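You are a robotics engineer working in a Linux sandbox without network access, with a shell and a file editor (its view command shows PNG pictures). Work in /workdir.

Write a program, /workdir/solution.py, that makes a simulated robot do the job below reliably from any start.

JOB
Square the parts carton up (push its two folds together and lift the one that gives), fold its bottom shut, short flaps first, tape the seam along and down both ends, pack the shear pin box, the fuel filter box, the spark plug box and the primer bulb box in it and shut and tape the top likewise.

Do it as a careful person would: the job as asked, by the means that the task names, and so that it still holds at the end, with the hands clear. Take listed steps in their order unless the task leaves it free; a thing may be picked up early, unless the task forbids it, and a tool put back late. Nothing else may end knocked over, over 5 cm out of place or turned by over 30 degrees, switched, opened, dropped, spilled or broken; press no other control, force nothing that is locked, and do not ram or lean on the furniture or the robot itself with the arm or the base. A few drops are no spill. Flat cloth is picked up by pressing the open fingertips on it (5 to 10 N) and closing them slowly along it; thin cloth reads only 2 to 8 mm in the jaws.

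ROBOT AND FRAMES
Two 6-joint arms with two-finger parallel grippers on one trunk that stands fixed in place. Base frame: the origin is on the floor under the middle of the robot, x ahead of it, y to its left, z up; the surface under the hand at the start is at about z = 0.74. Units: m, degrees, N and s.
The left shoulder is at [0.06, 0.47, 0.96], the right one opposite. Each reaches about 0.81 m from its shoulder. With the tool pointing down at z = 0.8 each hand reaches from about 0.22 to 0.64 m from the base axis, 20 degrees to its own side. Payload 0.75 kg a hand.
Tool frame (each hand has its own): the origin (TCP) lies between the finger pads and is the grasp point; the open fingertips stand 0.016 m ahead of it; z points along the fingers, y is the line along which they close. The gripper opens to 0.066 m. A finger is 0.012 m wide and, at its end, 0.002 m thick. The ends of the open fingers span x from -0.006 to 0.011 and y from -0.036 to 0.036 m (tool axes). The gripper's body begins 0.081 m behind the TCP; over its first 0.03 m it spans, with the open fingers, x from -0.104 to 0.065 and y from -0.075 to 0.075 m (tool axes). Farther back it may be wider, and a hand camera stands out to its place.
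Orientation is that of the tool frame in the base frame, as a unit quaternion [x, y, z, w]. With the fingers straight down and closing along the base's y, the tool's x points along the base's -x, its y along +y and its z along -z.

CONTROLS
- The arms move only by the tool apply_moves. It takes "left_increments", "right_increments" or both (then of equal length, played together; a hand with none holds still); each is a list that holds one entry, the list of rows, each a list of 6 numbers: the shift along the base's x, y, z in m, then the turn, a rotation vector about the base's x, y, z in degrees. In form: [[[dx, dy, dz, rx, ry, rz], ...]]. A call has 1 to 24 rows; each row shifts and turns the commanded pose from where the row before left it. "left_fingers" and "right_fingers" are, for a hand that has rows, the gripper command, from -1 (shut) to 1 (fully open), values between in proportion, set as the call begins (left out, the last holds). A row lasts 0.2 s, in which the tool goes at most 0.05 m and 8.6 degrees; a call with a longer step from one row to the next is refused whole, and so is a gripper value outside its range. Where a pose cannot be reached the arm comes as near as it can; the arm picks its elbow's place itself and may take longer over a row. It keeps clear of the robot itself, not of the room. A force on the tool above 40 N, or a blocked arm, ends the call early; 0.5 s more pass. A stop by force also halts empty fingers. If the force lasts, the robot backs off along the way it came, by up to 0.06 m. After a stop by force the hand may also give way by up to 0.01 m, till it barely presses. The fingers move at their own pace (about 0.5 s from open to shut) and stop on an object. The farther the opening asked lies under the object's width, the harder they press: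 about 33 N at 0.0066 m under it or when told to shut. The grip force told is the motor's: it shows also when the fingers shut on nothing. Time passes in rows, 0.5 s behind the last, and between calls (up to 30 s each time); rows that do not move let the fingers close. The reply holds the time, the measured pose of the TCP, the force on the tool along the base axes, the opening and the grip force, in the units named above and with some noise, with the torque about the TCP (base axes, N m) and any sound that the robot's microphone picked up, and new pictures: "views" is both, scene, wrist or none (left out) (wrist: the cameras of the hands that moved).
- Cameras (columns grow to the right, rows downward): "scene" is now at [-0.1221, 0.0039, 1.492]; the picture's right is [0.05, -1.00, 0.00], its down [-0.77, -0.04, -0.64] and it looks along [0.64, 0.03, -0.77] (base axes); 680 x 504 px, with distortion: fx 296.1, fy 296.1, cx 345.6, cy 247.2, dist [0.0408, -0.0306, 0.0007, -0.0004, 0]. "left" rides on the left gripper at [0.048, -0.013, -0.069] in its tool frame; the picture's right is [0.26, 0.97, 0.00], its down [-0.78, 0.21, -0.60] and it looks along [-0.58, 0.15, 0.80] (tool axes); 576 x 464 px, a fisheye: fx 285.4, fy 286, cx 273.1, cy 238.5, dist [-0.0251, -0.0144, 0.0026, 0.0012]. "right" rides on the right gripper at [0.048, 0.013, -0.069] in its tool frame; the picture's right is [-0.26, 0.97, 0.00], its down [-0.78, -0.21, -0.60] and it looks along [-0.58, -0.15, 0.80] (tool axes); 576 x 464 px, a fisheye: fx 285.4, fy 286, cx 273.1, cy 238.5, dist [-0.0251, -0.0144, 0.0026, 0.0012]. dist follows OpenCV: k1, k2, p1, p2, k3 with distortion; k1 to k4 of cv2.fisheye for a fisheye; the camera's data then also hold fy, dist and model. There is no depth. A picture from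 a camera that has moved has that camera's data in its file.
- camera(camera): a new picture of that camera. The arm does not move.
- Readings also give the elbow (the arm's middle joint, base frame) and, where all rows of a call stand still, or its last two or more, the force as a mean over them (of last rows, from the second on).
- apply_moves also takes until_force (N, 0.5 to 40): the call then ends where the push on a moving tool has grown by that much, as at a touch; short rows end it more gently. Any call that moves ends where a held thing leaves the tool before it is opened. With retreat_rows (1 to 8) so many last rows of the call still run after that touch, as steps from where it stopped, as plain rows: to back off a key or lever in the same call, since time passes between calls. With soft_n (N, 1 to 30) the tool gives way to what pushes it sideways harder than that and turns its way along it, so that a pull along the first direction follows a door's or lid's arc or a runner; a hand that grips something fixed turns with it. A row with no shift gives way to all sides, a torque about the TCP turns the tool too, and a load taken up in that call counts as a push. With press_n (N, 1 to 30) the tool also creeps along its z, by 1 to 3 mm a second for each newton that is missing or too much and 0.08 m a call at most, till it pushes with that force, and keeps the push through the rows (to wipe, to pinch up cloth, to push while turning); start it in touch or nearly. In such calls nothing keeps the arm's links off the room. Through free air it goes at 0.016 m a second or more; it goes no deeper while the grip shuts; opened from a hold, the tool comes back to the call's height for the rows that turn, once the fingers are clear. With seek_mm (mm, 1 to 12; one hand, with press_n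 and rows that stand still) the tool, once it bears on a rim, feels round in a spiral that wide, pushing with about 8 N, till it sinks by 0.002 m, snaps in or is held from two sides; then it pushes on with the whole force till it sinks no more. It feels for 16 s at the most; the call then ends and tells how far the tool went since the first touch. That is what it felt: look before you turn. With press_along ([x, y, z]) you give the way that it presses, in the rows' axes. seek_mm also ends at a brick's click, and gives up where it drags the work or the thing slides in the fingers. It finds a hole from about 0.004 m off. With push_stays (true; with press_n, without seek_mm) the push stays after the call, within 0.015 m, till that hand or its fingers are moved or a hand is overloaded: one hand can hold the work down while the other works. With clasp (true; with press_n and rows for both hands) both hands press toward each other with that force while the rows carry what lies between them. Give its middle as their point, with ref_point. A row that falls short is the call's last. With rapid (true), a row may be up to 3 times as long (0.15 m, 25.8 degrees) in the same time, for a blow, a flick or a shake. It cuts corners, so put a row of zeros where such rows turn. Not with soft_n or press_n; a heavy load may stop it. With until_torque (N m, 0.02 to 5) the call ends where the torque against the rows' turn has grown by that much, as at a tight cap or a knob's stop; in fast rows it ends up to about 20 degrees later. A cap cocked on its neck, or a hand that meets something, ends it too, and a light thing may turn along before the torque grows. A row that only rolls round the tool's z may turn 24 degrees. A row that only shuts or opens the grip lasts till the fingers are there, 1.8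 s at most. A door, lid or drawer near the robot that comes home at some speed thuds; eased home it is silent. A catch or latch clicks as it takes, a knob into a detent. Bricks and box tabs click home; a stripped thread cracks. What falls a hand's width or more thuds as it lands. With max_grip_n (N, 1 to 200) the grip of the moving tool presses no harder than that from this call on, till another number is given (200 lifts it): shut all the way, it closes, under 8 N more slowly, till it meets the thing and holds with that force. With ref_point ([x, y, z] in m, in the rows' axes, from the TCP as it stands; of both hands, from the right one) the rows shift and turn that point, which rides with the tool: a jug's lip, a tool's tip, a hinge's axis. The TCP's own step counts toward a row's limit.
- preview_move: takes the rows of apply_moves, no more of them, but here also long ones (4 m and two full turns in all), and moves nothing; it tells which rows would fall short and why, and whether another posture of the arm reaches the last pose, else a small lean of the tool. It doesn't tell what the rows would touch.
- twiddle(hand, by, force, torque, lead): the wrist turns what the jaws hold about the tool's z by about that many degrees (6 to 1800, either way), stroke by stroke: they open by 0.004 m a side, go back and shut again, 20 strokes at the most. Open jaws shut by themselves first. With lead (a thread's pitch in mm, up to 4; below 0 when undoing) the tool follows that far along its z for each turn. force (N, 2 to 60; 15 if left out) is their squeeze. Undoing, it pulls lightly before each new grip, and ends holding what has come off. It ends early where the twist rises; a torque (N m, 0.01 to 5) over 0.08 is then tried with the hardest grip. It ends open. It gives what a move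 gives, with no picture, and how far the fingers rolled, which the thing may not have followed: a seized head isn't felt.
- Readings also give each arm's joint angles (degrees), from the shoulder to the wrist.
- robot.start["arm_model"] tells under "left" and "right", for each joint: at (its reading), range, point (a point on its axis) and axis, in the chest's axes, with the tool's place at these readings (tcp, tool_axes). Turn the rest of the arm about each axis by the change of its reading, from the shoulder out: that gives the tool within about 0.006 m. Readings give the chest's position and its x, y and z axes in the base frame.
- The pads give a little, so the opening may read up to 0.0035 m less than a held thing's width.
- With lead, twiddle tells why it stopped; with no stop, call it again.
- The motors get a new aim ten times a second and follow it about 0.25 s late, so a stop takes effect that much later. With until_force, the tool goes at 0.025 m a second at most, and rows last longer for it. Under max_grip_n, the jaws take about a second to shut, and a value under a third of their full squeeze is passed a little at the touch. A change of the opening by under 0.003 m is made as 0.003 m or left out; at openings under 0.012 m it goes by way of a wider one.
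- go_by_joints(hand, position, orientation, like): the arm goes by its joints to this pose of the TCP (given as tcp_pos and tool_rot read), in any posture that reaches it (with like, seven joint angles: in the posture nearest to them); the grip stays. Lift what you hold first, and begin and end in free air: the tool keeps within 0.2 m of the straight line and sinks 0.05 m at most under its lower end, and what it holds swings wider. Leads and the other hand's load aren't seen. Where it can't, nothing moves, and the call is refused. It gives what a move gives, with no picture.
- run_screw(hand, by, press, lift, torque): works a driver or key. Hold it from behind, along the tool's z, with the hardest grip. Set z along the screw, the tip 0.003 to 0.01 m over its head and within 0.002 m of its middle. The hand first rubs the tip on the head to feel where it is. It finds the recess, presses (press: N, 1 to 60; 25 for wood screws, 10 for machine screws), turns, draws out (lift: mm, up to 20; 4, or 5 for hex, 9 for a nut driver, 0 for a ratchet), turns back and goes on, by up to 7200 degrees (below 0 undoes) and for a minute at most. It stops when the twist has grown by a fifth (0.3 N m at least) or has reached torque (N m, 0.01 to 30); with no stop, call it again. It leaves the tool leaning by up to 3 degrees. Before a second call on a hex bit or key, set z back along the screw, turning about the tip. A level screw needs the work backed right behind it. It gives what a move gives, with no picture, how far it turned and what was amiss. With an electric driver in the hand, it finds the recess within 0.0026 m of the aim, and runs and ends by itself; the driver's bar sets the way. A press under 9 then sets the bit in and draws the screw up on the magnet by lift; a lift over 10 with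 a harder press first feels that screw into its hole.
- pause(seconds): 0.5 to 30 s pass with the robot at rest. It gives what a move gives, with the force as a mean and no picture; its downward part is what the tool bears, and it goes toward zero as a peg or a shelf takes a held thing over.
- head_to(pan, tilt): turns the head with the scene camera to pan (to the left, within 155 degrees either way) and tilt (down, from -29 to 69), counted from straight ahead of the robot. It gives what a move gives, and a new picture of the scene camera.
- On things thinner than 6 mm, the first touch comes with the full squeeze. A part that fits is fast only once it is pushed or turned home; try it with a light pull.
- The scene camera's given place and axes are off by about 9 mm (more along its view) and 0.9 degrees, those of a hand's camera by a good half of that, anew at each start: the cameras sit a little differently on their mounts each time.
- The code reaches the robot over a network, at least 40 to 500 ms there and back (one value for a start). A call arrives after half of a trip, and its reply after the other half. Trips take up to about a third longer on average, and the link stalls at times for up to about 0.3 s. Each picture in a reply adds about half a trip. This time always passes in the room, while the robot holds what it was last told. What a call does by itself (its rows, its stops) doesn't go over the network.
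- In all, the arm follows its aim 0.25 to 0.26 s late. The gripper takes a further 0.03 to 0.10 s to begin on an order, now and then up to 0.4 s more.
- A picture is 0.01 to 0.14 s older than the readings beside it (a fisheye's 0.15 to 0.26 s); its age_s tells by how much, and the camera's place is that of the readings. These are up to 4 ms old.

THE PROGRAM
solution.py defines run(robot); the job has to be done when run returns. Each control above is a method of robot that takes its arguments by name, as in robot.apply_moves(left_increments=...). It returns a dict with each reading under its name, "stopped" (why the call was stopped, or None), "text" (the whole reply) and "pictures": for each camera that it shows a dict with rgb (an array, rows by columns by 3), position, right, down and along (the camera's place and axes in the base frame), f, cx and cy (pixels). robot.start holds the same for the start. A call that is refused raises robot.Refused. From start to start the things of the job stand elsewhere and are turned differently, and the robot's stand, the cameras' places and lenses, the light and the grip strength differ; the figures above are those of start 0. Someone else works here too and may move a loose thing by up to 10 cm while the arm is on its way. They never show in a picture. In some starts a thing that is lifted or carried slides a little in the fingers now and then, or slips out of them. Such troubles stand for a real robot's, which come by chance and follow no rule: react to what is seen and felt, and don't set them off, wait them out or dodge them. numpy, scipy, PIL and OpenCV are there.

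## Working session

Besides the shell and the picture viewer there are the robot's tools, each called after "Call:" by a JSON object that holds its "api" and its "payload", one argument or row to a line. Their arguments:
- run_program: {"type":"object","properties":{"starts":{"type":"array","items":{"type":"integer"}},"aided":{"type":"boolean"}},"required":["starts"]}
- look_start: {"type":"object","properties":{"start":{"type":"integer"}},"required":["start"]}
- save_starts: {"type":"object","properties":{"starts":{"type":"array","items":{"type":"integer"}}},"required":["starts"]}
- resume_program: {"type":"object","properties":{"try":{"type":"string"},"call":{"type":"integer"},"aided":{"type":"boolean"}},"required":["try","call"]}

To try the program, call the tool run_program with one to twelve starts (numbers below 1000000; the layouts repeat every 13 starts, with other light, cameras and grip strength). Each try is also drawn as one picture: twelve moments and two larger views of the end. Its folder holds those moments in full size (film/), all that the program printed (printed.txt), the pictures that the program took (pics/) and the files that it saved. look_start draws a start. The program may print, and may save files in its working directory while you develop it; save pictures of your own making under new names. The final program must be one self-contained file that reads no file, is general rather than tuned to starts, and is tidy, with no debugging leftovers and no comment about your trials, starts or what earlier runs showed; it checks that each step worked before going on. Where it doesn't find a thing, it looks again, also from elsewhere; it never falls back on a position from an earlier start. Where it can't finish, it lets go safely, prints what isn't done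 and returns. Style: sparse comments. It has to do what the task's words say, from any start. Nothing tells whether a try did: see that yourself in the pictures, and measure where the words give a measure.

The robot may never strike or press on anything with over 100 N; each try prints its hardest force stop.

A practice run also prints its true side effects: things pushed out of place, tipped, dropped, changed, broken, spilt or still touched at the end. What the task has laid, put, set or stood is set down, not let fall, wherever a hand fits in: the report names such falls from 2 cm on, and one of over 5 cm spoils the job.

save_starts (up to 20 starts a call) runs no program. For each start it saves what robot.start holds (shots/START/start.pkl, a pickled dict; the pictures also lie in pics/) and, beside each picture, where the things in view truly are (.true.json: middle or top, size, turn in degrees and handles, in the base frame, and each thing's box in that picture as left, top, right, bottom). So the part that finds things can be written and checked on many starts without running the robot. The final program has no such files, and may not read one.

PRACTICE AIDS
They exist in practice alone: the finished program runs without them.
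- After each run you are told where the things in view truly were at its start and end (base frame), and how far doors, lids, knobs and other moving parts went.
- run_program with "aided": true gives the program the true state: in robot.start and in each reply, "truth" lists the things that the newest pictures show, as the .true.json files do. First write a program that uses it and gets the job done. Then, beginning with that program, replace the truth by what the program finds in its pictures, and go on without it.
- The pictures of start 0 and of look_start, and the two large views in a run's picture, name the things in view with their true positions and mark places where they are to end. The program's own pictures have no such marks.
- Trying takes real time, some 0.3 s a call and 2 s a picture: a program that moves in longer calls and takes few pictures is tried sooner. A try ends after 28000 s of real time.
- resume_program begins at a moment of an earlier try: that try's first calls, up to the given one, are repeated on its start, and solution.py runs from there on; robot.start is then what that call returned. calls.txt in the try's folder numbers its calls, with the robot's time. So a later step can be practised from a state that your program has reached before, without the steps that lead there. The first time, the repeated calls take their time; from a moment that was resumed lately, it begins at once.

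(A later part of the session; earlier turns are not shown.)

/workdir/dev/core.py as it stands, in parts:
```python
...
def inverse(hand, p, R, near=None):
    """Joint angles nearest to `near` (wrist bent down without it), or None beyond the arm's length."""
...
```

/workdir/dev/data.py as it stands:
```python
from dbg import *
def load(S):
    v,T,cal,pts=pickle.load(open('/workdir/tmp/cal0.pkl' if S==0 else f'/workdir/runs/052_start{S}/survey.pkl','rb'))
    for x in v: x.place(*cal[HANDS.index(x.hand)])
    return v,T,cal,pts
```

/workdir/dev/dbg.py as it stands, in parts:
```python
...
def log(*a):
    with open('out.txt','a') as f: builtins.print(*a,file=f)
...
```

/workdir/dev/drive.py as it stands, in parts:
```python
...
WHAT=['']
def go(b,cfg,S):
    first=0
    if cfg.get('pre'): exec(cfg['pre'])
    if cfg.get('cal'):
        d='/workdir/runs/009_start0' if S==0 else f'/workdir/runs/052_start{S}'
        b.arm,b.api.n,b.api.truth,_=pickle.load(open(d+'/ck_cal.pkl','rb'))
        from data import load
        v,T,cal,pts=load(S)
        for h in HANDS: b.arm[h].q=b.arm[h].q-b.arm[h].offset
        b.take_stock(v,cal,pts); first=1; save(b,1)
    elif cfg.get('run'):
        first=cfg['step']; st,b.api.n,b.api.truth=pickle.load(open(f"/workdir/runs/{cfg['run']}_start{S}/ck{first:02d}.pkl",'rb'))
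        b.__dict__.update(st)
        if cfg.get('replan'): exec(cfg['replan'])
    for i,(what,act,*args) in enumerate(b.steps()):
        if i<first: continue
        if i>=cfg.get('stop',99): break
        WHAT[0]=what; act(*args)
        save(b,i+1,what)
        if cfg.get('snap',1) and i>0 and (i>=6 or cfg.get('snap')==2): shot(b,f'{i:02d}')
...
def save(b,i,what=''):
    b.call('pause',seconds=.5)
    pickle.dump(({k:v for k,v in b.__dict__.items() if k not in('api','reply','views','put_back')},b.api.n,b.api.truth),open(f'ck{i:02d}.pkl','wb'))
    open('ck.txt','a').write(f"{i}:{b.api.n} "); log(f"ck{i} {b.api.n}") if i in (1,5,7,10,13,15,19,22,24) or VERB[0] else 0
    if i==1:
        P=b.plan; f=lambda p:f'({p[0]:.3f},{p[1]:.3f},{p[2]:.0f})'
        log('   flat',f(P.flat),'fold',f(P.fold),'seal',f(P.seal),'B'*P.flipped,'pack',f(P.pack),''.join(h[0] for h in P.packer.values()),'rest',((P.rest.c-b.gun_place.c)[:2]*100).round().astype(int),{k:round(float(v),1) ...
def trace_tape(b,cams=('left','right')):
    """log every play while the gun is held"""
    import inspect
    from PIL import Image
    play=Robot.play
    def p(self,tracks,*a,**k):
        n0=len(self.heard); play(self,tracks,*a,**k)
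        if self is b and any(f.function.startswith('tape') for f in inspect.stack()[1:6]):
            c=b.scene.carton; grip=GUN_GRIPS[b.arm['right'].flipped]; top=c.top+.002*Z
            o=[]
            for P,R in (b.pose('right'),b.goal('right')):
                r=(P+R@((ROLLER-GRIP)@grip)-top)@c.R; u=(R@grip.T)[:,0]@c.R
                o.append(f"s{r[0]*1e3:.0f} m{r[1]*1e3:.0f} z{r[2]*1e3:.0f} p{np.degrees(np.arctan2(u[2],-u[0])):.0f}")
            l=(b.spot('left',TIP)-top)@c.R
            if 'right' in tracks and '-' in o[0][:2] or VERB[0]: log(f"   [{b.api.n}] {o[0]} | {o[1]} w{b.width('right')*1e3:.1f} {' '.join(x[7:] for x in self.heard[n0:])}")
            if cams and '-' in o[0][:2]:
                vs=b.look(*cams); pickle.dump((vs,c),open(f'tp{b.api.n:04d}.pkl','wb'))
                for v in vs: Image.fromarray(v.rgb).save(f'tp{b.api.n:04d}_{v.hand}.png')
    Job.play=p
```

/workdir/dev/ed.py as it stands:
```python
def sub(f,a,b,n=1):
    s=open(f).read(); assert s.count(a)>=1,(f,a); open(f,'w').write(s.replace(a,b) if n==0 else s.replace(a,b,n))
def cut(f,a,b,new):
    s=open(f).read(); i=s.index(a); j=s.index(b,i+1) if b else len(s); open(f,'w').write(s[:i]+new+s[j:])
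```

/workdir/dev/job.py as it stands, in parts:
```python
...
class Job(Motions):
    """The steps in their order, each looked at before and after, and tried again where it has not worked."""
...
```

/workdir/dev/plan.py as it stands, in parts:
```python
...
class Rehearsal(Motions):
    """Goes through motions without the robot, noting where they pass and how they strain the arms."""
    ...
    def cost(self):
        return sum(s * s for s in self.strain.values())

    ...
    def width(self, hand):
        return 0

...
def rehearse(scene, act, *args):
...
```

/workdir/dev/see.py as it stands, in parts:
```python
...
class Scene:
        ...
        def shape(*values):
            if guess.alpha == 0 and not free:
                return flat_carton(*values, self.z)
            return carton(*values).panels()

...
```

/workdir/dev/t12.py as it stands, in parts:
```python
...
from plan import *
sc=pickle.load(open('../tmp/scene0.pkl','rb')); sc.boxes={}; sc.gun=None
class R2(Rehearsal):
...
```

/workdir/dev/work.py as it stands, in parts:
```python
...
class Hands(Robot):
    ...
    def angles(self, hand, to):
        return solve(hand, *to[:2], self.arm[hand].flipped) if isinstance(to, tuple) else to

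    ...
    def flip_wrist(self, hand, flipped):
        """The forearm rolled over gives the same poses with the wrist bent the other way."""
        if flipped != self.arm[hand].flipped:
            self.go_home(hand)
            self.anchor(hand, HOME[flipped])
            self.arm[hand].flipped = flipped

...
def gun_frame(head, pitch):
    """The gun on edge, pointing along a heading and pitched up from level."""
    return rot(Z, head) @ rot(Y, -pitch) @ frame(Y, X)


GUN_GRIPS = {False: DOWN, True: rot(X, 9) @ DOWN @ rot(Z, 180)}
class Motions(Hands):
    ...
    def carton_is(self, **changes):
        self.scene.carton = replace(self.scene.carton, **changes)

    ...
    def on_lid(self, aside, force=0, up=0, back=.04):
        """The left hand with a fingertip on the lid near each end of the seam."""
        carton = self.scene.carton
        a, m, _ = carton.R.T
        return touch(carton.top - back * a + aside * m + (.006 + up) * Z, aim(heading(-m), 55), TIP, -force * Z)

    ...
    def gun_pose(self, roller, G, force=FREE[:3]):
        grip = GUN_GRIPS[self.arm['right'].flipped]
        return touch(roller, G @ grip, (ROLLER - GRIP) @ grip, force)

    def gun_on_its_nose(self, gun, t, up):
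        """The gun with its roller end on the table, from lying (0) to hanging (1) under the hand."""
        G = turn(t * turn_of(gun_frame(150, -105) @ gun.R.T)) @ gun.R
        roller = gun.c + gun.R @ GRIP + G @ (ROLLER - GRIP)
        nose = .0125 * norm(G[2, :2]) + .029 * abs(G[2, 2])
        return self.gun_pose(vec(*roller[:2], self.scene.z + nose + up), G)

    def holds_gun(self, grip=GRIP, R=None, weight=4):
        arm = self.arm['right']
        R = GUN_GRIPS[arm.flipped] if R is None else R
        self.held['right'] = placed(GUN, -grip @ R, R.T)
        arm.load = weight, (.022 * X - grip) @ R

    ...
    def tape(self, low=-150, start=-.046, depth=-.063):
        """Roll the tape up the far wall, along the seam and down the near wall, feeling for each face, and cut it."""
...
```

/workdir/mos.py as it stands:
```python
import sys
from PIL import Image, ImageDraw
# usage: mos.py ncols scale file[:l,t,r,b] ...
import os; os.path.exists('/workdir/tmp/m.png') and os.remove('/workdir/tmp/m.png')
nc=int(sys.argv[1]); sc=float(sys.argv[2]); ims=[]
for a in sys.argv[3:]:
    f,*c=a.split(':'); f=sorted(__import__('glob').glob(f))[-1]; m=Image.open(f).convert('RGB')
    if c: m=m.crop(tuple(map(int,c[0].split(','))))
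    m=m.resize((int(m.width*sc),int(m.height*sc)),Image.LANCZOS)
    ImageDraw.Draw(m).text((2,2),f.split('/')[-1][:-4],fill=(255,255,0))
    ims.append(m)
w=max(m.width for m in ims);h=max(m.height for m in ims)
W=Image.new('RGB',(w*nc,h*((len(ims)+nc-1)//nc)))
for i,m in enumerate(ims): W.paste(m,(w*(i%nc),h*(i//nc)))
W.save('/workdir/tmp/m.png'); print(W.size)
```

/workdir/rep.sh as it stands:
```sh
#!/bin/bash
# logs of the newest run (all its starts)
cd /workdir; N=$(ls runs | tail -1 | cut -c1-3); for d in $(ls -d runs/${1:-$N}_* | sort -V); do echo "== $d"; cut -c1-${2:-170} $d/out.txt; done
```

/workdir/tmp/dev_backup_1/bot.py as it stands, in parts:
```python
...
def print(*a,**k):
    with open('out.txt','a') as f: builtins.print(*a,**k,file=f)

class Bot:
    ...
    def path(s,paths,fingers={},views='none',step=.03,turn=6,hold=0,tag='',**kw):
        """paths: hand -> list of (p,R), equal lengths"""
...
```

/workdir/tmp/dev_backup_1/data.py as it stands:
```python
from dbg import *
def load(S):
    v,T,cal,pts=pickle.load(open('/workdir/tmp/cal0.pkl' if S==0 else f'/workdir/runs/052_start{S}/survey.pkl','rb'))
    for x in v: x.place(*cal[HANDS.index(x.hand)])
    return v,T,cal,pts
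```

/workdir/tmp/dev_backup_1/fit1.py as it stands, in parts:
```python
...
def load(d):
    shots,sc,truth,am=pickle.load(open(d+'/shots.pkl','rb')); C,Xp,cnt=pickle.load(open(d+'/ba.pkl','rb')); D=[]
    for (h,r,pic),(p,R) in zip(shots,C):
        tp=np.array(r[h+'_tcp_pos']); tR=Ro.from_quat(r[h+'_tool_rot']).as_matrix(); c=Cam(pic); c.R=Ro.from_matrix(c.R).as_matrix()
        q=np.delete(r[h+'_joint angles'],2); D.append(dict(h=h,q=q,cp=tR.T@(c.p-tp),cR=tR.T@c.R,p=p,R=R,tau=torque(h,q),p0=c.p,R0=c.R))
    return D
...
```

```bash
cd /workdir; sed -n '262,279p' runs/065_start1/calls.txt | cut -c1-150; python3 mos.py 1 2 runs/065_start1/walls373.png; python3 - <<'E'
import sys; sys.path.insert(0,'dev')
from drive import *
from PIL import Image
views,c,scene=pickle.load(open('runs/065_start1/walls373.pkl','rb'))
m=np.array(Image.open('tmp/m.png')); r=np.hstack([v.rgb for v in views[1:]]); r=cv2.resize(r,None,fx=.7,fy=.7)
W=np.zeros((m.shape[0]+r.shape[0],max(m.shape[1],r.shape[1]),3),np.uint8); W[:m.shape[0],:m.shape[1]]=m; W[m.shape[0]:,:r.shape[1]]=r; Image.fromarray(W).save('tmp/m.png')
E
```

```text
262 498.0 s apply_moves
263 500.1 s apply_moves
264 501.7 s apply_moves
265 503.2 s apply_moves
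266 504.7 s apply_moves
267 509.8 s apply_moves
268 511.3 s apply_moves
269 512.8 s apply_moves
270 514.5 s apply_moves
271 516.8 s pause
272 518.6 s apply_moves
273 521.6 s apply_moves
274 522.5 s go_by_joints
275 525.3 s apply_moves
276 526.2 s go_by_joints
277 530.4 s apply_moves
278 531.5 s pause
279 531.7 s camera
(856, 340)
```

View /workdir/tmp/m.png

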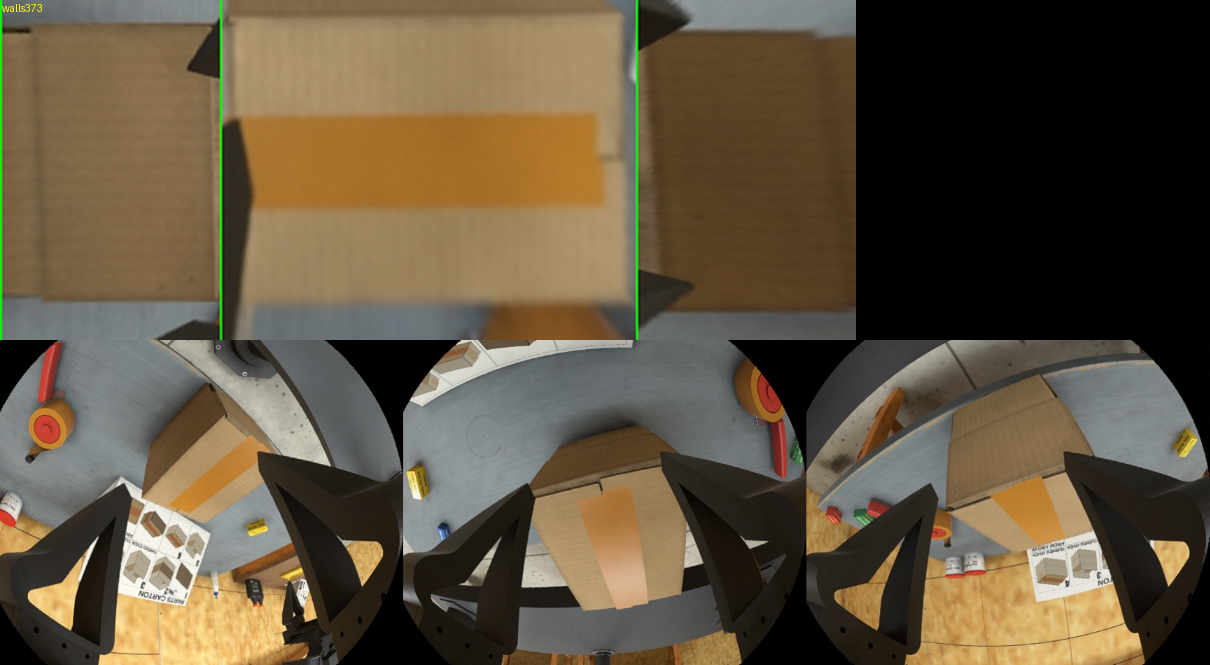

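```bash
cd /workdir; cat runs/065_start1/ck.txt; python3 - <<'E'
import sys; sys.path.insert(0,'dev')
from ed import *
sub('dev/drive.py',"""if 'right' in tracks and '-' in o[0][:2] or VERB[0]: log(f"   [{b.api.n}] {o[0]} | {o[1]} w{b.width('right')*1e3:.1f} {""","""if 'right' in tracks or VERB[0]: log(f"   [{b.api.n}] {o[0]} | {o[1]} F{np.round(b.reply['right_force']@c.R).astype(int)} w{b.width('right')*1e3:.1f} {""")
sub('dev/drive.py',"if cams and '-' in o[0][:2]:","if cams and 'right' in tracks and abs(int(o[0].split()[0][1:]))<135 and int(o[0].split()[2][1:])<-25:")
sub('dev/drive.py',"        WHAT[0]=what; act(*args)","        WHAT[0]=what; act(*args)")
sub('dev/drive.py',"def trace_tape(","def once(b):\n    p=Job.persist; Job.persist=lambda s,a,d,tries=3,hands=HANDS:p(s,a,d,1 if hands is HANDS else tries,hands)\ndef trace_tape(")
E
echo '{"run":"065","step":12,"stop":13,"pre":"trace_tape(b,(\"right\",)); once(b)","snap":0}' > dev/cfg.json
```

```text
1:46 2:92 3:116 4:153 5:184 6:188 7:203 8:229 9:246 10:261 11:281 12:296 
```

Call:
{"api": "resume_program", "payload": {
  "try": "065_start1",
  "call": 296,
  "aided": true
}}

```text
start 1: the program ran to its end; ended at 749 s after 90 calls; force stops 0; side effects: none; picture: runs/066_start1/film.png
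truly, at the start (base frame, m): shear pin box middle [0.346, -0.28, 0.752], turned 173.0 degrees; parts carton inside top [0.376, 0.022, 0.813], turned -88.0 degrees; fuel filter box middle [0.414, 0.189, 0.758], turned -82.0 degrees; spark plug box middle [0.344, 0.232, 0.753], turned -99.0 degrees; primer bulb box middle [0.454, -0.253, 0.756], turned -66.0 degrees; parts carton back bottom flap middle [0.339, -0.119, 0.751], turned to 0.0 degrees (shut 90.0, open 0.0); parts carton back wall middle [0.423, -0.116, 0.751], turned to 178.0 degrees (shut 90.0, open 0.0); parts carton left bottom flap middle [0.337, 0.051, 0.748], turned to 0.0 degrees (shut 90.0, open 0.0); parts carton front bottom flap middle [0.335, 0.021, 0.742], turned to 0.0 degrees (shut 90.0, open 0.0); parts carton back top flap middle [0.507, -0.113, 0.751], turned to 0.0 degrees (shut 90.0, open 0.0); parts carton left wall middle [0.417, 0.054, 0.748], turned to 2.0 degrees (shut 90.0, open 0.0); parts carton left top flap middle [0.497, 0.057, 0.748], turned to 0.0 degrees (shut 90.0, open 0.0); parts carton front top flap middle [0.502, 0.027, 0.742], turned to 0.0 degrees (shut 90.0, open 0.0)
truly, at the end (base frame, m): parts carton middle [0.394, -0.065, 0.859], turned 180.0 degrees; shear pin box middle [0.429, -0.618, 0.752], turned 158.0 degrees; parts carton inside top [0.394, -0.136, 0.901], turned 180.0 degrees; fuel filter box middle [0.532, 0.306, 0.758], turned 161.0 degrees; spark plug box middle [0.357, 0.325, 0.753], turned -27.0 degrees; primer bulb box middle [0.349, -0.697, 0.756], turned 143.0 degrees; parts carton right bottom flap middle [0.33, -0.135, 0.9], turned to 94.9 degrees (shut 90.0, open 0.0); parts carton right wall middle [0.294, -0.136, 0.859],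 turned to 92.0 degrees (shut 90.0, open 0.0); parts carton front bottom flap middle [0.394, -0.1, 0.907], turned to 90.5 degrees (shut 90.0, open 0.0); parts carton back bottom flap middle [0.398, -0.173, 0.907], turned to 90.6 degrees (shut 90.0, open 0.0); parts carton right top flap middle [0.295, -0.136, 0.779], turned to 1.3 degrees (shut 90.0, open 0.0); parts carton back wall middle [0.398, -0.208, 0.859], turned to 88.0 degrees (shut 90.0, open 0.0); parts carton left bottom flap middle [0.463, -0.138, 0.898], turned to 98.2 degrees (shut 90.0, open 0.0); parts carton front top flap middle [0.394, -0.066, 0.775], turned to 1.7 degrees (shut 90.0, open 0.0); parts carton back top flap middle [0.398, -0.209, 0.775], turned to -0.5 degrees (shut 90.0, open 0.0)
truly, parts that move: parts carton back bottom flap turns from 90 (shut) to 0 (open) degrees: 0 at the start, -14.6 to 90.7 on the way, 90.6 at the end; parts carton back wall turns from 90 (shut) to 0 (open) degrees: 178 at the start, 45 to 178 on the way, 88 at the end; parts carton left bottom flap turns from 90 (shut) to 0 (open) degrees: 0 at the start, -0.2 to 163.2 on the way, 98.2 at the end; parts carton front bottom flap turns from 90 (shut) to 0 (open) degrees: 0 at the start, -0.1 to 90.5 on the way, 90.5 at the end; parts carton back top flap turns from 90 (shut) to 0 (open) degrees: 0 at the start, -1.4 to 1.5 on the way, -0.5 at the end; parts carton left wall turns from 90 (shut) to 0 (open) degrees: 2 at the start, 2 to 135 on the way, 92 at the end; parts carton left top flap turns from 90 (shut) to 0 (open) degrees: 0 at the start, -1.8 to 0 on the way, -0 at the end; parts carton front top flap turns from 90 (shut) to 0 (open) degrees: 0 at the start, -1.6 to 3.6 on the way, 1.7 at the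 end
```

```bash
cd /workdir; ./rep.sh; ls runs/066_start1/*.png
```

```text
== runs/066_start1
   [311] fit sta (394,-137,1.2) a90 s61 l90 r90 d(-10,2,2.7) q0.98 | a92 s98/95 l85/91
   [327] s134 m1 z21 p-100 | s136 m-0 z20 p-100 F[-12  -4  -6] w21.7 
   [328] s130 m2 z-44 p-100 | s131 m-0 z-46 p-100 F[ 6  0 -4] w21.7 
   [331] s130 m-0 z-47 p-100 | s131 m-0 z-46 p-100 F[ 2  1 -5] w21.7 
   [334] s131 m1 z-46 p-100 | s131 m-0 z-46 p-100 F[-4 -1 -4] w21.7 
   [337] s113 m1 z-49 p-100 | s117 m0 z-46 p-100 F[ 4  2 -6] w21.7 
   [340] s97 m5 z31 p-98 | s108 m-0 z35 p-100 F[ 4  1 -5] w21.7 
   [341] s75 m2 z13 p-98 | s82 m0 z16 p-100 F[-1  0 -3] w21.7 
   [342] s41 m-0 z8 p-89 | s46 m-0 z13 p-90 F[ 2  2 -1] w21.7 rip
   [343] s42 m2 z8 p-89 | s46 m0 z8 p-90 F[4 1 3] w21.7 
   [346] s-85 m0 z8 p-91 | s-79 m-0 z8 p-92 F[-1  0  3] w21.7 rip, rip, rip
   [349] s-128 m-0 z-15 p-149 | s-126 m0 z-12 p-150 F[ 1  1 -2] w21.7 rip, rip
   [350] s-115 m-4 z-13 p-151 | s-120 m-0 z-12 p-150 F[  1   0 -11] w21.7 
   [351] s-111 m-3 z-11 p-150 | s-115 m0 z-12 p-150 F[-5 -4 -2] w22.0 
   [352] s-108 m-3 z-11 p-150 | s-111 m0 z-12 p-150 F[-3 -2 -6] w22.0 
   [353] s-104 m-3 z-11 p-150 | s-108 m-0 z-12 p-150 F[-4 -2 -8] w22.7 
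   [354] s-102 m-3 z-13 p-150 | s-104 m-0 z-12 p-150 F[-5 -1 -7] w22.7 
   [355] s-98 m-3 z-41 p-149 | s-102 m0 z-39 p-150 F[-2  1 -8] w23.1 
   [358] s-98 m-5 z-68 p-149 | s-102 m0 z-67 p-150 F[-2  1 -2] w23.4 
   [361] s-103 m6 z-59 p-121 | s-102 m-0 z-67 p-120 F[-14   0   3] w24.5 
   [365] s-126 m-1 z31 p-115 | s-127 m-0 z36 p-115 F[ 1  0 -7] w24.5 
  !! call 366 heard: snap
   [385] taped False .................. #................. 1.00 rrrrrrs
   > not yet: it does not come out right
FAILED shutting and taping the bottom | it does not come out right | persist:41 < <lambda>:87 < seal:265 < go:73 < run:52
[386] at l [ 310  329 1056] e[-2 -1 -4] F[0 0 1] w66 | r [ 228 -124  955] e[-1 -2  0] F[-1 -2 -2] w66
runs/066_start1/film.png
runs/066_start1/s0386_fail_scene.png
runs/066_start1/tp0330_right.png
runs/066_start1/tp0333_right.png
runs/066_start1/tp0336_right.png
runs/066_start1/tp0339_right.png
runs/066_start1/tp0357_right.png
runs/066_start1/tp0360_right.png
runs/066_start1/tp0363_right.png
runs/066_start1/walls385.png
```

```bash
cd /workdir; python3 mos.py 2 1 runs/066_start1/tp0336_right.png runs/066_start1/tp0339_right.png runs/066_start1/tp0357_right.png runs/066_start1/tp0360_right.png; grep -o "right_gripper_force: [0-9.]*" -r runs/066_start1/printed.txt | head -2; python3 - <<'E'
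import json,glob
d=json.load(open(sorted(glob.glob('runs/066_start1/pics/*right.json'))[5])); print(d.keys())
E
```

```text
(1152, 928)
dict_keys(['position', 'right', 'down', 'along', 'f', 'cx', 'cy', 'fy', 'dist', 'model', 'age_s'])
```

View /workdir/tmp/m.png

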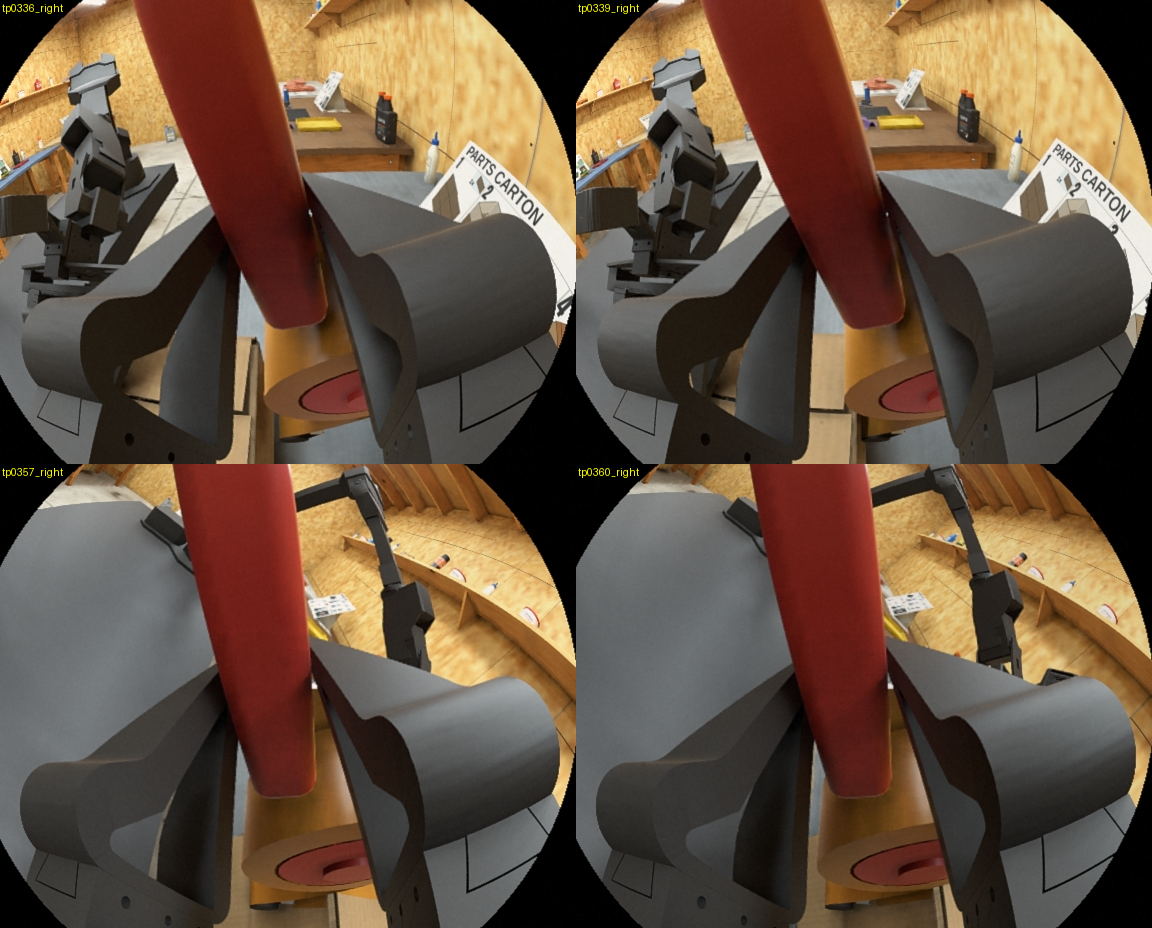

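```bash
cd /workdir
cat > dev/t16.py <<'E'
import sys
from data import *
from job import *
import work
def taping(trial,x,y,yaw,flipped,stance):
    trial.carton_is(stance=stance,alpha=90,x=x,y=y,yaw=yaw); trial.arm['left'].q=trial.angles('left',trial.on_lid(0))
    trial.flip_wrist('right',flipped); trial.holds_gun(); trial.tape()
def both(trial,*a):
    for s in('sitting','standing'): taping(trial,*a,s)
if __name__=='__main__':
  S=int(sys.argv[1]); sc=pickle.load(open(f'../tmp/scene{S}.pkl','rb')); sc.boxes={}; sc.gun=None
  for roll,fl in((0,False),(180,False),(0,True),(180,True)):
    for tilt in (0,30,45,60):
        GUN_GRIPS[fl]=aim(0,tilt,roll); out=[]
        for x,y,yaw in product((.38,.41,.44),(-.14,-.09,-.04,0),(-30,-15,0,15)):
            t=rehearse(sc,both,x,y,yaw,fl); out.append((round(t.cost(),2),x,y,yaw,{k[:4]:round(float(v),1) for k,v in t.strain.items() if v>.25}))
        out.sort(key=lambda o:o[0]); print(roll,fl,tilt,'ok',sum(o[0]<1 for o in out),*[(float(o[0]),)+o[1:] for o in out[:2] if o[0]<50],flush=True)
E
cd dev; export OMP_NUM_THREADS=1; (python3 t16.py 0 > ../tmp/a.txt 2>&1 & python3 t16.py 3 > ../tmp/b.txt 2>&1; wait); cat ../tmp/a.txt; echo; cat ../tmp/b.txt
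```

```text
0 False 0 ok 1 (0.99, 0.41, -0.14, 0, {'plat': 1.0, 'load': 0.3}) (1.3, 0.38, -0.14, 15, {'plat': 1.0, 'load': 0.6})
0 False 30 ok 0
0 False 45 ok 0
0 False 60 ok 0
180 False 0 ok 0
180 False 30 ok 12 (0.0, 0.41, -0.04, -30, {}) (0.0, 0.44, -0.04, -30, {})
180 False 45 ok 18 (0.0, 0.41, -0.14, -15, {}) (0.0, 0.41, -0.09, -30, {})
180 False 60 ok 9 (0.0, 0.41, -0.14, -15, {}) (0.03, 0.41, -0.09, -30, {})
0 True 0 ok 0
0 True 30 ok 0
0 True 45 ok 0
0 True 60 ok 0
180 True 0 ok 22 (0.64, 0.38, -0.14, -30, {'plat': 0.8}) (0.64, 0.38, -0.14, -15, {'plat': 0.8})
180 True 30 ok 0
180 True 45 ok 0
180 True 60 ok 0

0 False 0 ok 0 (3.9, 0.41, -0.04, 0, {'plat': 1.1, 'edge': 1.0, 'load': 1.3}) (4.17, 0.38, 0, 0, {'plat': 1.4, 'edge': 0.8, 'limi': 0.5, 'load': 1.2})
0 False 30 ok 0 (13.9, 0.41, -0.14, 15, {'edge': 3.4, 'limi': 0.7, 'stre': 0.8, 'load': 1.2})
0 False 45 ok 0
0 False 60 ok 0
180 False 0 ok 0
180 False 30 ok 3 (0.11, 0.44, -0.04, -30, {'edge': 0.3}) (0.71, 0.41, 0, -30, {'load': 0.8})
180 False 45 ok 1 (0.46, 0.44, -0.04, -30, {'edge': 0.3, 'load': 0.6}) (1.28, 0.41, -0.04, -15, {'edge': 1.0, 'load': 0.5})
180 False 60 ok 0 (2.32, 0.44, -0.09, -30, {'edge': 1.5}) (2.61, 0.41, -0.04, -30, {'edge': 1.0, 'load': 1.2})
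0 True 0 ok 0
0 True 30 ok 0
0 True 45 ok 0
0 True 60 ok 0
180 True 0 ok 2 (0.95, 0.41, 0, -30, {'plat': 1.0}) (0.97, 0.44, 0, -30, {'plat': 1.0})
180 True 30 ok 0 (13.88, 0.41, -0.14, 15, {'edge': 3.4, 'limi': 0.7, 'stre': 0.8, 'load': 1.1})
180 True 45 ok 0
180 True 60 ok 0
```

```bash
cd /workdir/dev; cat > t17.py <<'E'
from t16 import *
sc=pickle.load(open(f'../tmp/scene0.pkl','rb')); sc.boxes={}; gun=sc.gun; sc.gun=None
I=lambda q:None if q is None else q.round().astype(int)
for tilt in (35,45):
  GUN_GRIPS[False]=aim(0,tilt,180); print('tilt',tilt)
  t=Rehearsal(sc); 
  for yaw in (-15,):
    t.carton_is(stance='sitting',x=.41,y=-.1,yaw=yaw); c=t.scene.carton; a=c.R[:,0]
    for s,z,p in((.1165,-.04,-100),(0,.0125,-90),(-.1165,0,-150),(-.1165,-.06,-150),(-.1165,-.06,-120)):
        print('  tape',s,p,I(inverse('right',*t.gun_pose(c.top+s*a+z*Z,gun_frame(yaw+180,p))[:2])))
  for pos in ((.48,-.43),(.53,-.63),(.62,-.25)):
    for yaw in (-20,0,20,40,60):
        g=replace(gun,c=vec(*pos,gun.c[2]),R=rot(Z,yaw)); print('  ',pos,yaw,*[I(inverse('right',*t.gun_on_its_nose(g,k,0)[:2])) for k in (0,.3,.6,1)])
E
python3 t17.py
```

```text
tilt 35
  tape 0.1165 -100 [ 25  20  91  61  40 -94]
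  tape 0 -90 [ 31   9  97  55  44 -75]
  tape -0.1165 -150 [ 100   10  128 -104   55   72]
  tape -0.1165 -150 [ 100   20  129 -112   58   85]
  tape -0.1165 -120 [  76   -1  131 -116   19   92]
   (0.48, -0.43) -20 [  18   21  139 -113   23  -32] [   6    3  135    7   16 -134] [  -7   -4  130   42   39 -143] [ -18   -4  135   74   53 -137]
   (0.48, -0.43) 0 [   5   20  143 -170   18   -5] [ -4   5 136  49  19 164] [ -14   -1  130   50   43 -164] [ -22   -2  133   72   56 -138]
   (0.48, -0.43) 20 [ -8  21 139 127  20  28] [-13  11 132  62  30 131] [-19   4 127  56  50 179] [ -25    0  130   71   58 -138]
   (0.48, -0.43) 40 [-16  25 129  83  29  48] [-19  19 124  61  43 115] [-23  12 121  59  57 166] [ -26    4  125   69   60 -137]
   (0.48, -0.43) 60 [-19  31 116  58  42  54] [-22  29 112  56  56 106] [-26  20 114  61  65 156] [ -26    7  121   69   60 -136]
   (0.53, -0.63) -20 [-21  26 126 174   8   4] [-28  17 115  30  32 175] [ -35   16  103   38   60 -162] [ -43   20  101   59   75 -136]
   (0.53, -0.63) 0 [-31  29 121  93  17  61] [-34  22 110  41  40 148] [ -39   21   98   42   65 -174] [ -45   22   97   58   78 -136]
   (0.53, -0.63) 20 [-37  33 110  64  32  68] [-38  29 100  43  52 132] [-42  27  91  44  72 177] [ -46   26   92   57   79 -134]
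   (0.53, -0.63) 40 [-39  40  95  49  49  66] [-40  39  86  42  66 121] [-43  35  81  46  80 170] [ -46   29   85   57   81 -132]
   (0.53, -0.63) 60 [-39  49  76  38  66  62] [-40  51  68  41  81 114] [-43  45  68  49  89 165] [ -45   33   79   57   81 -129]
   (0.62, -0.25) -20 [ 34  43  89 -51  37 -87] [ 27  31  90 -12  35 -98] [  19   23   92   22   36 -102] [  14   18  104   78   30 -116]
   (0.62, -0.25) 0 [  28   39   99  -56   19 -102] [  21   29   96    5   26 -130] [  15   23   95   35   35 -125] [  11   18  105   77   32 -117]
   (0.62, -0.25) 20 [ 20  38 101   2   6 178] [  15   31   97   34   25 -175] [  10   24   96   48   37 -148] [   8   19  103   76   35 -117]
   (0.62, -0.25) 40 [ 12  40  95  52  20 107] [  9  36  92  51  35 153] [   6   29   93   58   43 -166] [   6   21  100   73   37 -116]
   (0.62, -0.25) 60 [ 7 47 82 47 39 93] [  4  44  81  55  49 136] [   2   35   86   65   51 -179] [   4   24   95   71   39 -113]
tilt 45
  tape 0.1165 -100 [ 28  21  84  40  43 -73]
  tape 0 -90 [ 33  11  89  38  50 -59]
  tape -0.1165 -150 [101  12 120 -89  60  60]
  tape -0.1165 -150 [101  21 122 -95  60  73]
  tape -0.1165 -120 [ 78   0 124 -73  24  51]
   (0.48, -0.43) -20 [  22   25  143 -128   37  -14] [ 12   3 139 -51  12 -72] [   0   -7  132   25   30 -124] [ -13   -8  133   61   45 -122]
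   (0.48, -0.43) 0 [   6   24  147 -173   36   -1] [  0   4 142  99   6 118] [  -8   -5  134   44   31 -154] [ -18   -6  131   61   48 -124]
   (0.48, -0.43) 20 [-11  25 143 141  35  11] [-12   9 139  94  23 101] [ -15   -1  132   57   37 -179] [ -21   -4  128   60   51 -125]
   (0.48, -0.43) 40 [-20  28 132  99  38  28] [-20  18 131  82  39  95] [-21   6 128  64  45 163] [ -22    0  124   59   52 -125]
   (0.48, -0.43) 60 [-23  34 117  69  49  40] [-24  28 119  71  52  91] [-24  15 122  68  54 152] [ -22    3  120   58   53 -124]
   (0.53, -0.63) -20 [-21  28 132 178  25   1] [-26  14 122  38  17 169] [ -32   11  109   35   48 -157] [ -40   16  102   52   68 -130]
   (0.53, -0.63) 0 [-33  31 126 124  28  28] [-34  19 118  58  29 132] [ -37   15  106   41   53 -173] [ -42   18   98   51   71 -130]
   (0.53, -0.63) 20 [-40  36 113  84  38  47] [-40  26 109  58  43 117] [-40  21 100  46  59 175] [ -43   22   93   50   73 -128]
   (0.53, -0.63) 40 [-43  43  96  60  54  54] [-42  36  95  54  59 110] [-43  29  91  50  67 166] [ -43   25   87   49   74 -127]
   (0.53, -0.63) 60 [-42  53  74  47  72  56] [-43  48  76  50  75 106] [-43  38  80  52  76 161] [ -42   29   81   49   75 -124]
   (0.62, -0.25) -20 [ 36  44  93 -72  38 -66] [ 31  31  92 -33  35 -77] [ 24  23  91   1  36 -81] [ 17  17 100  48  28 -86]
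   (0.62, -0.25) 0 [  29   39  105 -103   21  -55] [ 25  28 101 -27  18 -97] [  19   21   97   14   29 -103] [ 14  17 100  50  30 -89]
   (0.62, -0.25) 20 [ 20  38 107 178  10   1] [  18   29  104   36   10 -176] [  14   22   99   35   26 -133] [ 11  18  99  51  32 -92]
   (0.62, -0.25) 40 [ 11  41 101  98  21  60] [ 10  33 101  74  23 131] [   9   25   98   55   30 -162] [  9  20  95  50  35 -92]
   (0.62, -0.25) 60 [ 5 47 87 68 39 72] [  4  41  91  73  39 119] [  5  31  94  68  37 179] [  7  23  90  49  37 -91]
```

```bash
cd /workdir; cp -r dev tmp/dev_backup_2; cd dev; grep -n "flip\|HOME\|GUN_GRIPS" core.py see.py work.py plan.py job.py drive.py dry2.py | cut -c1-170
```

```text
core.py:160:    load, flipped = (0, np.zeros(3)), False
work.py:34:def solve(hand, p, R, flipped=False):
work.py:36:    if flipped and q is not None:
work.py:47:HOME = {False: vec(29, -20, 111, 0, 79, 0), True: vec(20, -20, 111, -130, -60, 0)}
work.py:83:        return solve(hand, *to[:2], self.arm[hand].flipped) if isinstance(to, tuple) else to
work.py:86:        self.travel({h: HOME[self.arm[h].flipped] for h in hands}, hold=0)
work.py:88:    def flip_wrist(self, hand, flipped):
work.py:90:        if flipped != self.arm[hand].flipped:
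work.py:92:            self.anchor(hand, HOME[flipped])
work.py:93:            self.arm[hand].flipped = flipped
work.py:97:        now, home = {h: self.arm[h].q for h in goal}, {h: HOME[self.arm[h].flipped] for h in goal}
work.py:115:            self.play(self.route({h: HOME[self.arm[h].flipped] for h in idle}), hold=0)
work.py:146:        self.travel({other: q if other == h else HOME[False] for other in HANDS}, fingers=OPEN)
work.py:157:GUN_GRIPS = {False: DOWN, True: rot(X, 9) @ DOWN @ rot(Z, 180)}
work.py:369:        self.travel({'left': HOME[False], h: pose(0, .06)}, fingers={h: .5}, hold=0)
work.py:409:        grip = GUN_GRIPS[self.arm['right'].flipped]
work.py:421:        R = GUN_GRIPS[arm.flipped] if R is None else R
work.py:455:    def take_gun(self, flipped):
work.py:457:        self.flip_wrist(h, flipped)
work.py:473:        self.flip_wrist(h, False)
work.py:486:            roller = self.spot(h, (ROLLER - GRIP) @ GUN_GRIPS[self.arm[h].flipped]) - top
work.py:517:    def clasp(self, x, y, yaw, flip=False):
work.py:522:            Q, angle = rot(Z, start.yaw + t * wrap(yaw - start.yaw)), 180 * t * flip
work.py:524:            height = .104 * sind(angle) + max(.118 * cosd(angle), -.05 * cosd(angle)) if flip else start.c[2] - start.table + .005
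work.py:526:            R = T @ aim(-90 * SIDE[h], 90 + 14 * t, 180) if flip else T @ aim(-90 * SIDE[h], 80)
work.py:535:        self.both(lambda h, t: pose(h, t, 11, .018 if flip else .012), np.linspace(0, 1, 33 if flip else 4),
work.py:536:                  step=.02 if flip else .01, hold=0)
work.py:537:        self.both(lambda h, t: pose(h, t, 11, 0, 0, 6 * flip), [1], step=.005)
work.py:538:        self.follow({h: [pose(h, 1, 0, 0, .003, 6 * flip), pose(h, 1, 0, .01, .08, 30), pose(h, 1, 0, .14, .085, 35)]
work.py:541:        if flip:
plan.py:15:            self.arm[h].q = HOME[False]
plan.py:120:def sealing(trial, x, y, yaw, flipped):
plan.py:127:        trial.flip_wrist('right', flipped)
plan.py:131:        trial.flip_wrist('right', False)
plan.py:134:def lifting(trial, gun, flipped):
plan.py:136:    trial.take_gun(flipped)
plan.py:191:        *self.seal, self.flipped = self.choose(sealing, places(.413, -.118, 0, 3, 4, 1, more=[False])
plan.py:224:        trial.clasp(*self.pack, flip=True)
plan.py:227:        sealing(trial, *self.seal, self.flipped)
plan.py:234:                options.append((moved + .2 * (moved > .01) + 2 * crowded ** 2, (rest, self.flipped)))
plan.py:239:        lifting(trial, self.rest, self.flipped)
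job.py:77:            self.flip_wrist(h, False)
job.py:254:            self.take_gun(self.plan.flipped)
job.py:268:        self.persist(lambda: self.clasp(*place, flip=self.scene.carton.stance == 'standing'),
drive.py:85:        log('   flat',f(P.flat),'fold',f(P.fold),'seal',f(P.seal),'B'*P.flipped,'pack',f(P.pack),''.join(h[0] for h in P.packer.values()),'rest',((P.rest.c-b.
drive.py:96:            c=b.scene.carton; grip=GUN_GRIPS[b.arm['right'].flipped]; top=c.top+.002*Z
dry2.py:11:        for h in HANDS: s.arm[h].q=HOME[False]
dry2.py:57:            builtins.print('   flat',g(P.flat),'fold',g(P.fold),'seal',g(P.seal),'B'*P.flipped,'pack',g(P.pack),''.join(h[0] for h in P.packer.values()),'rest'
```

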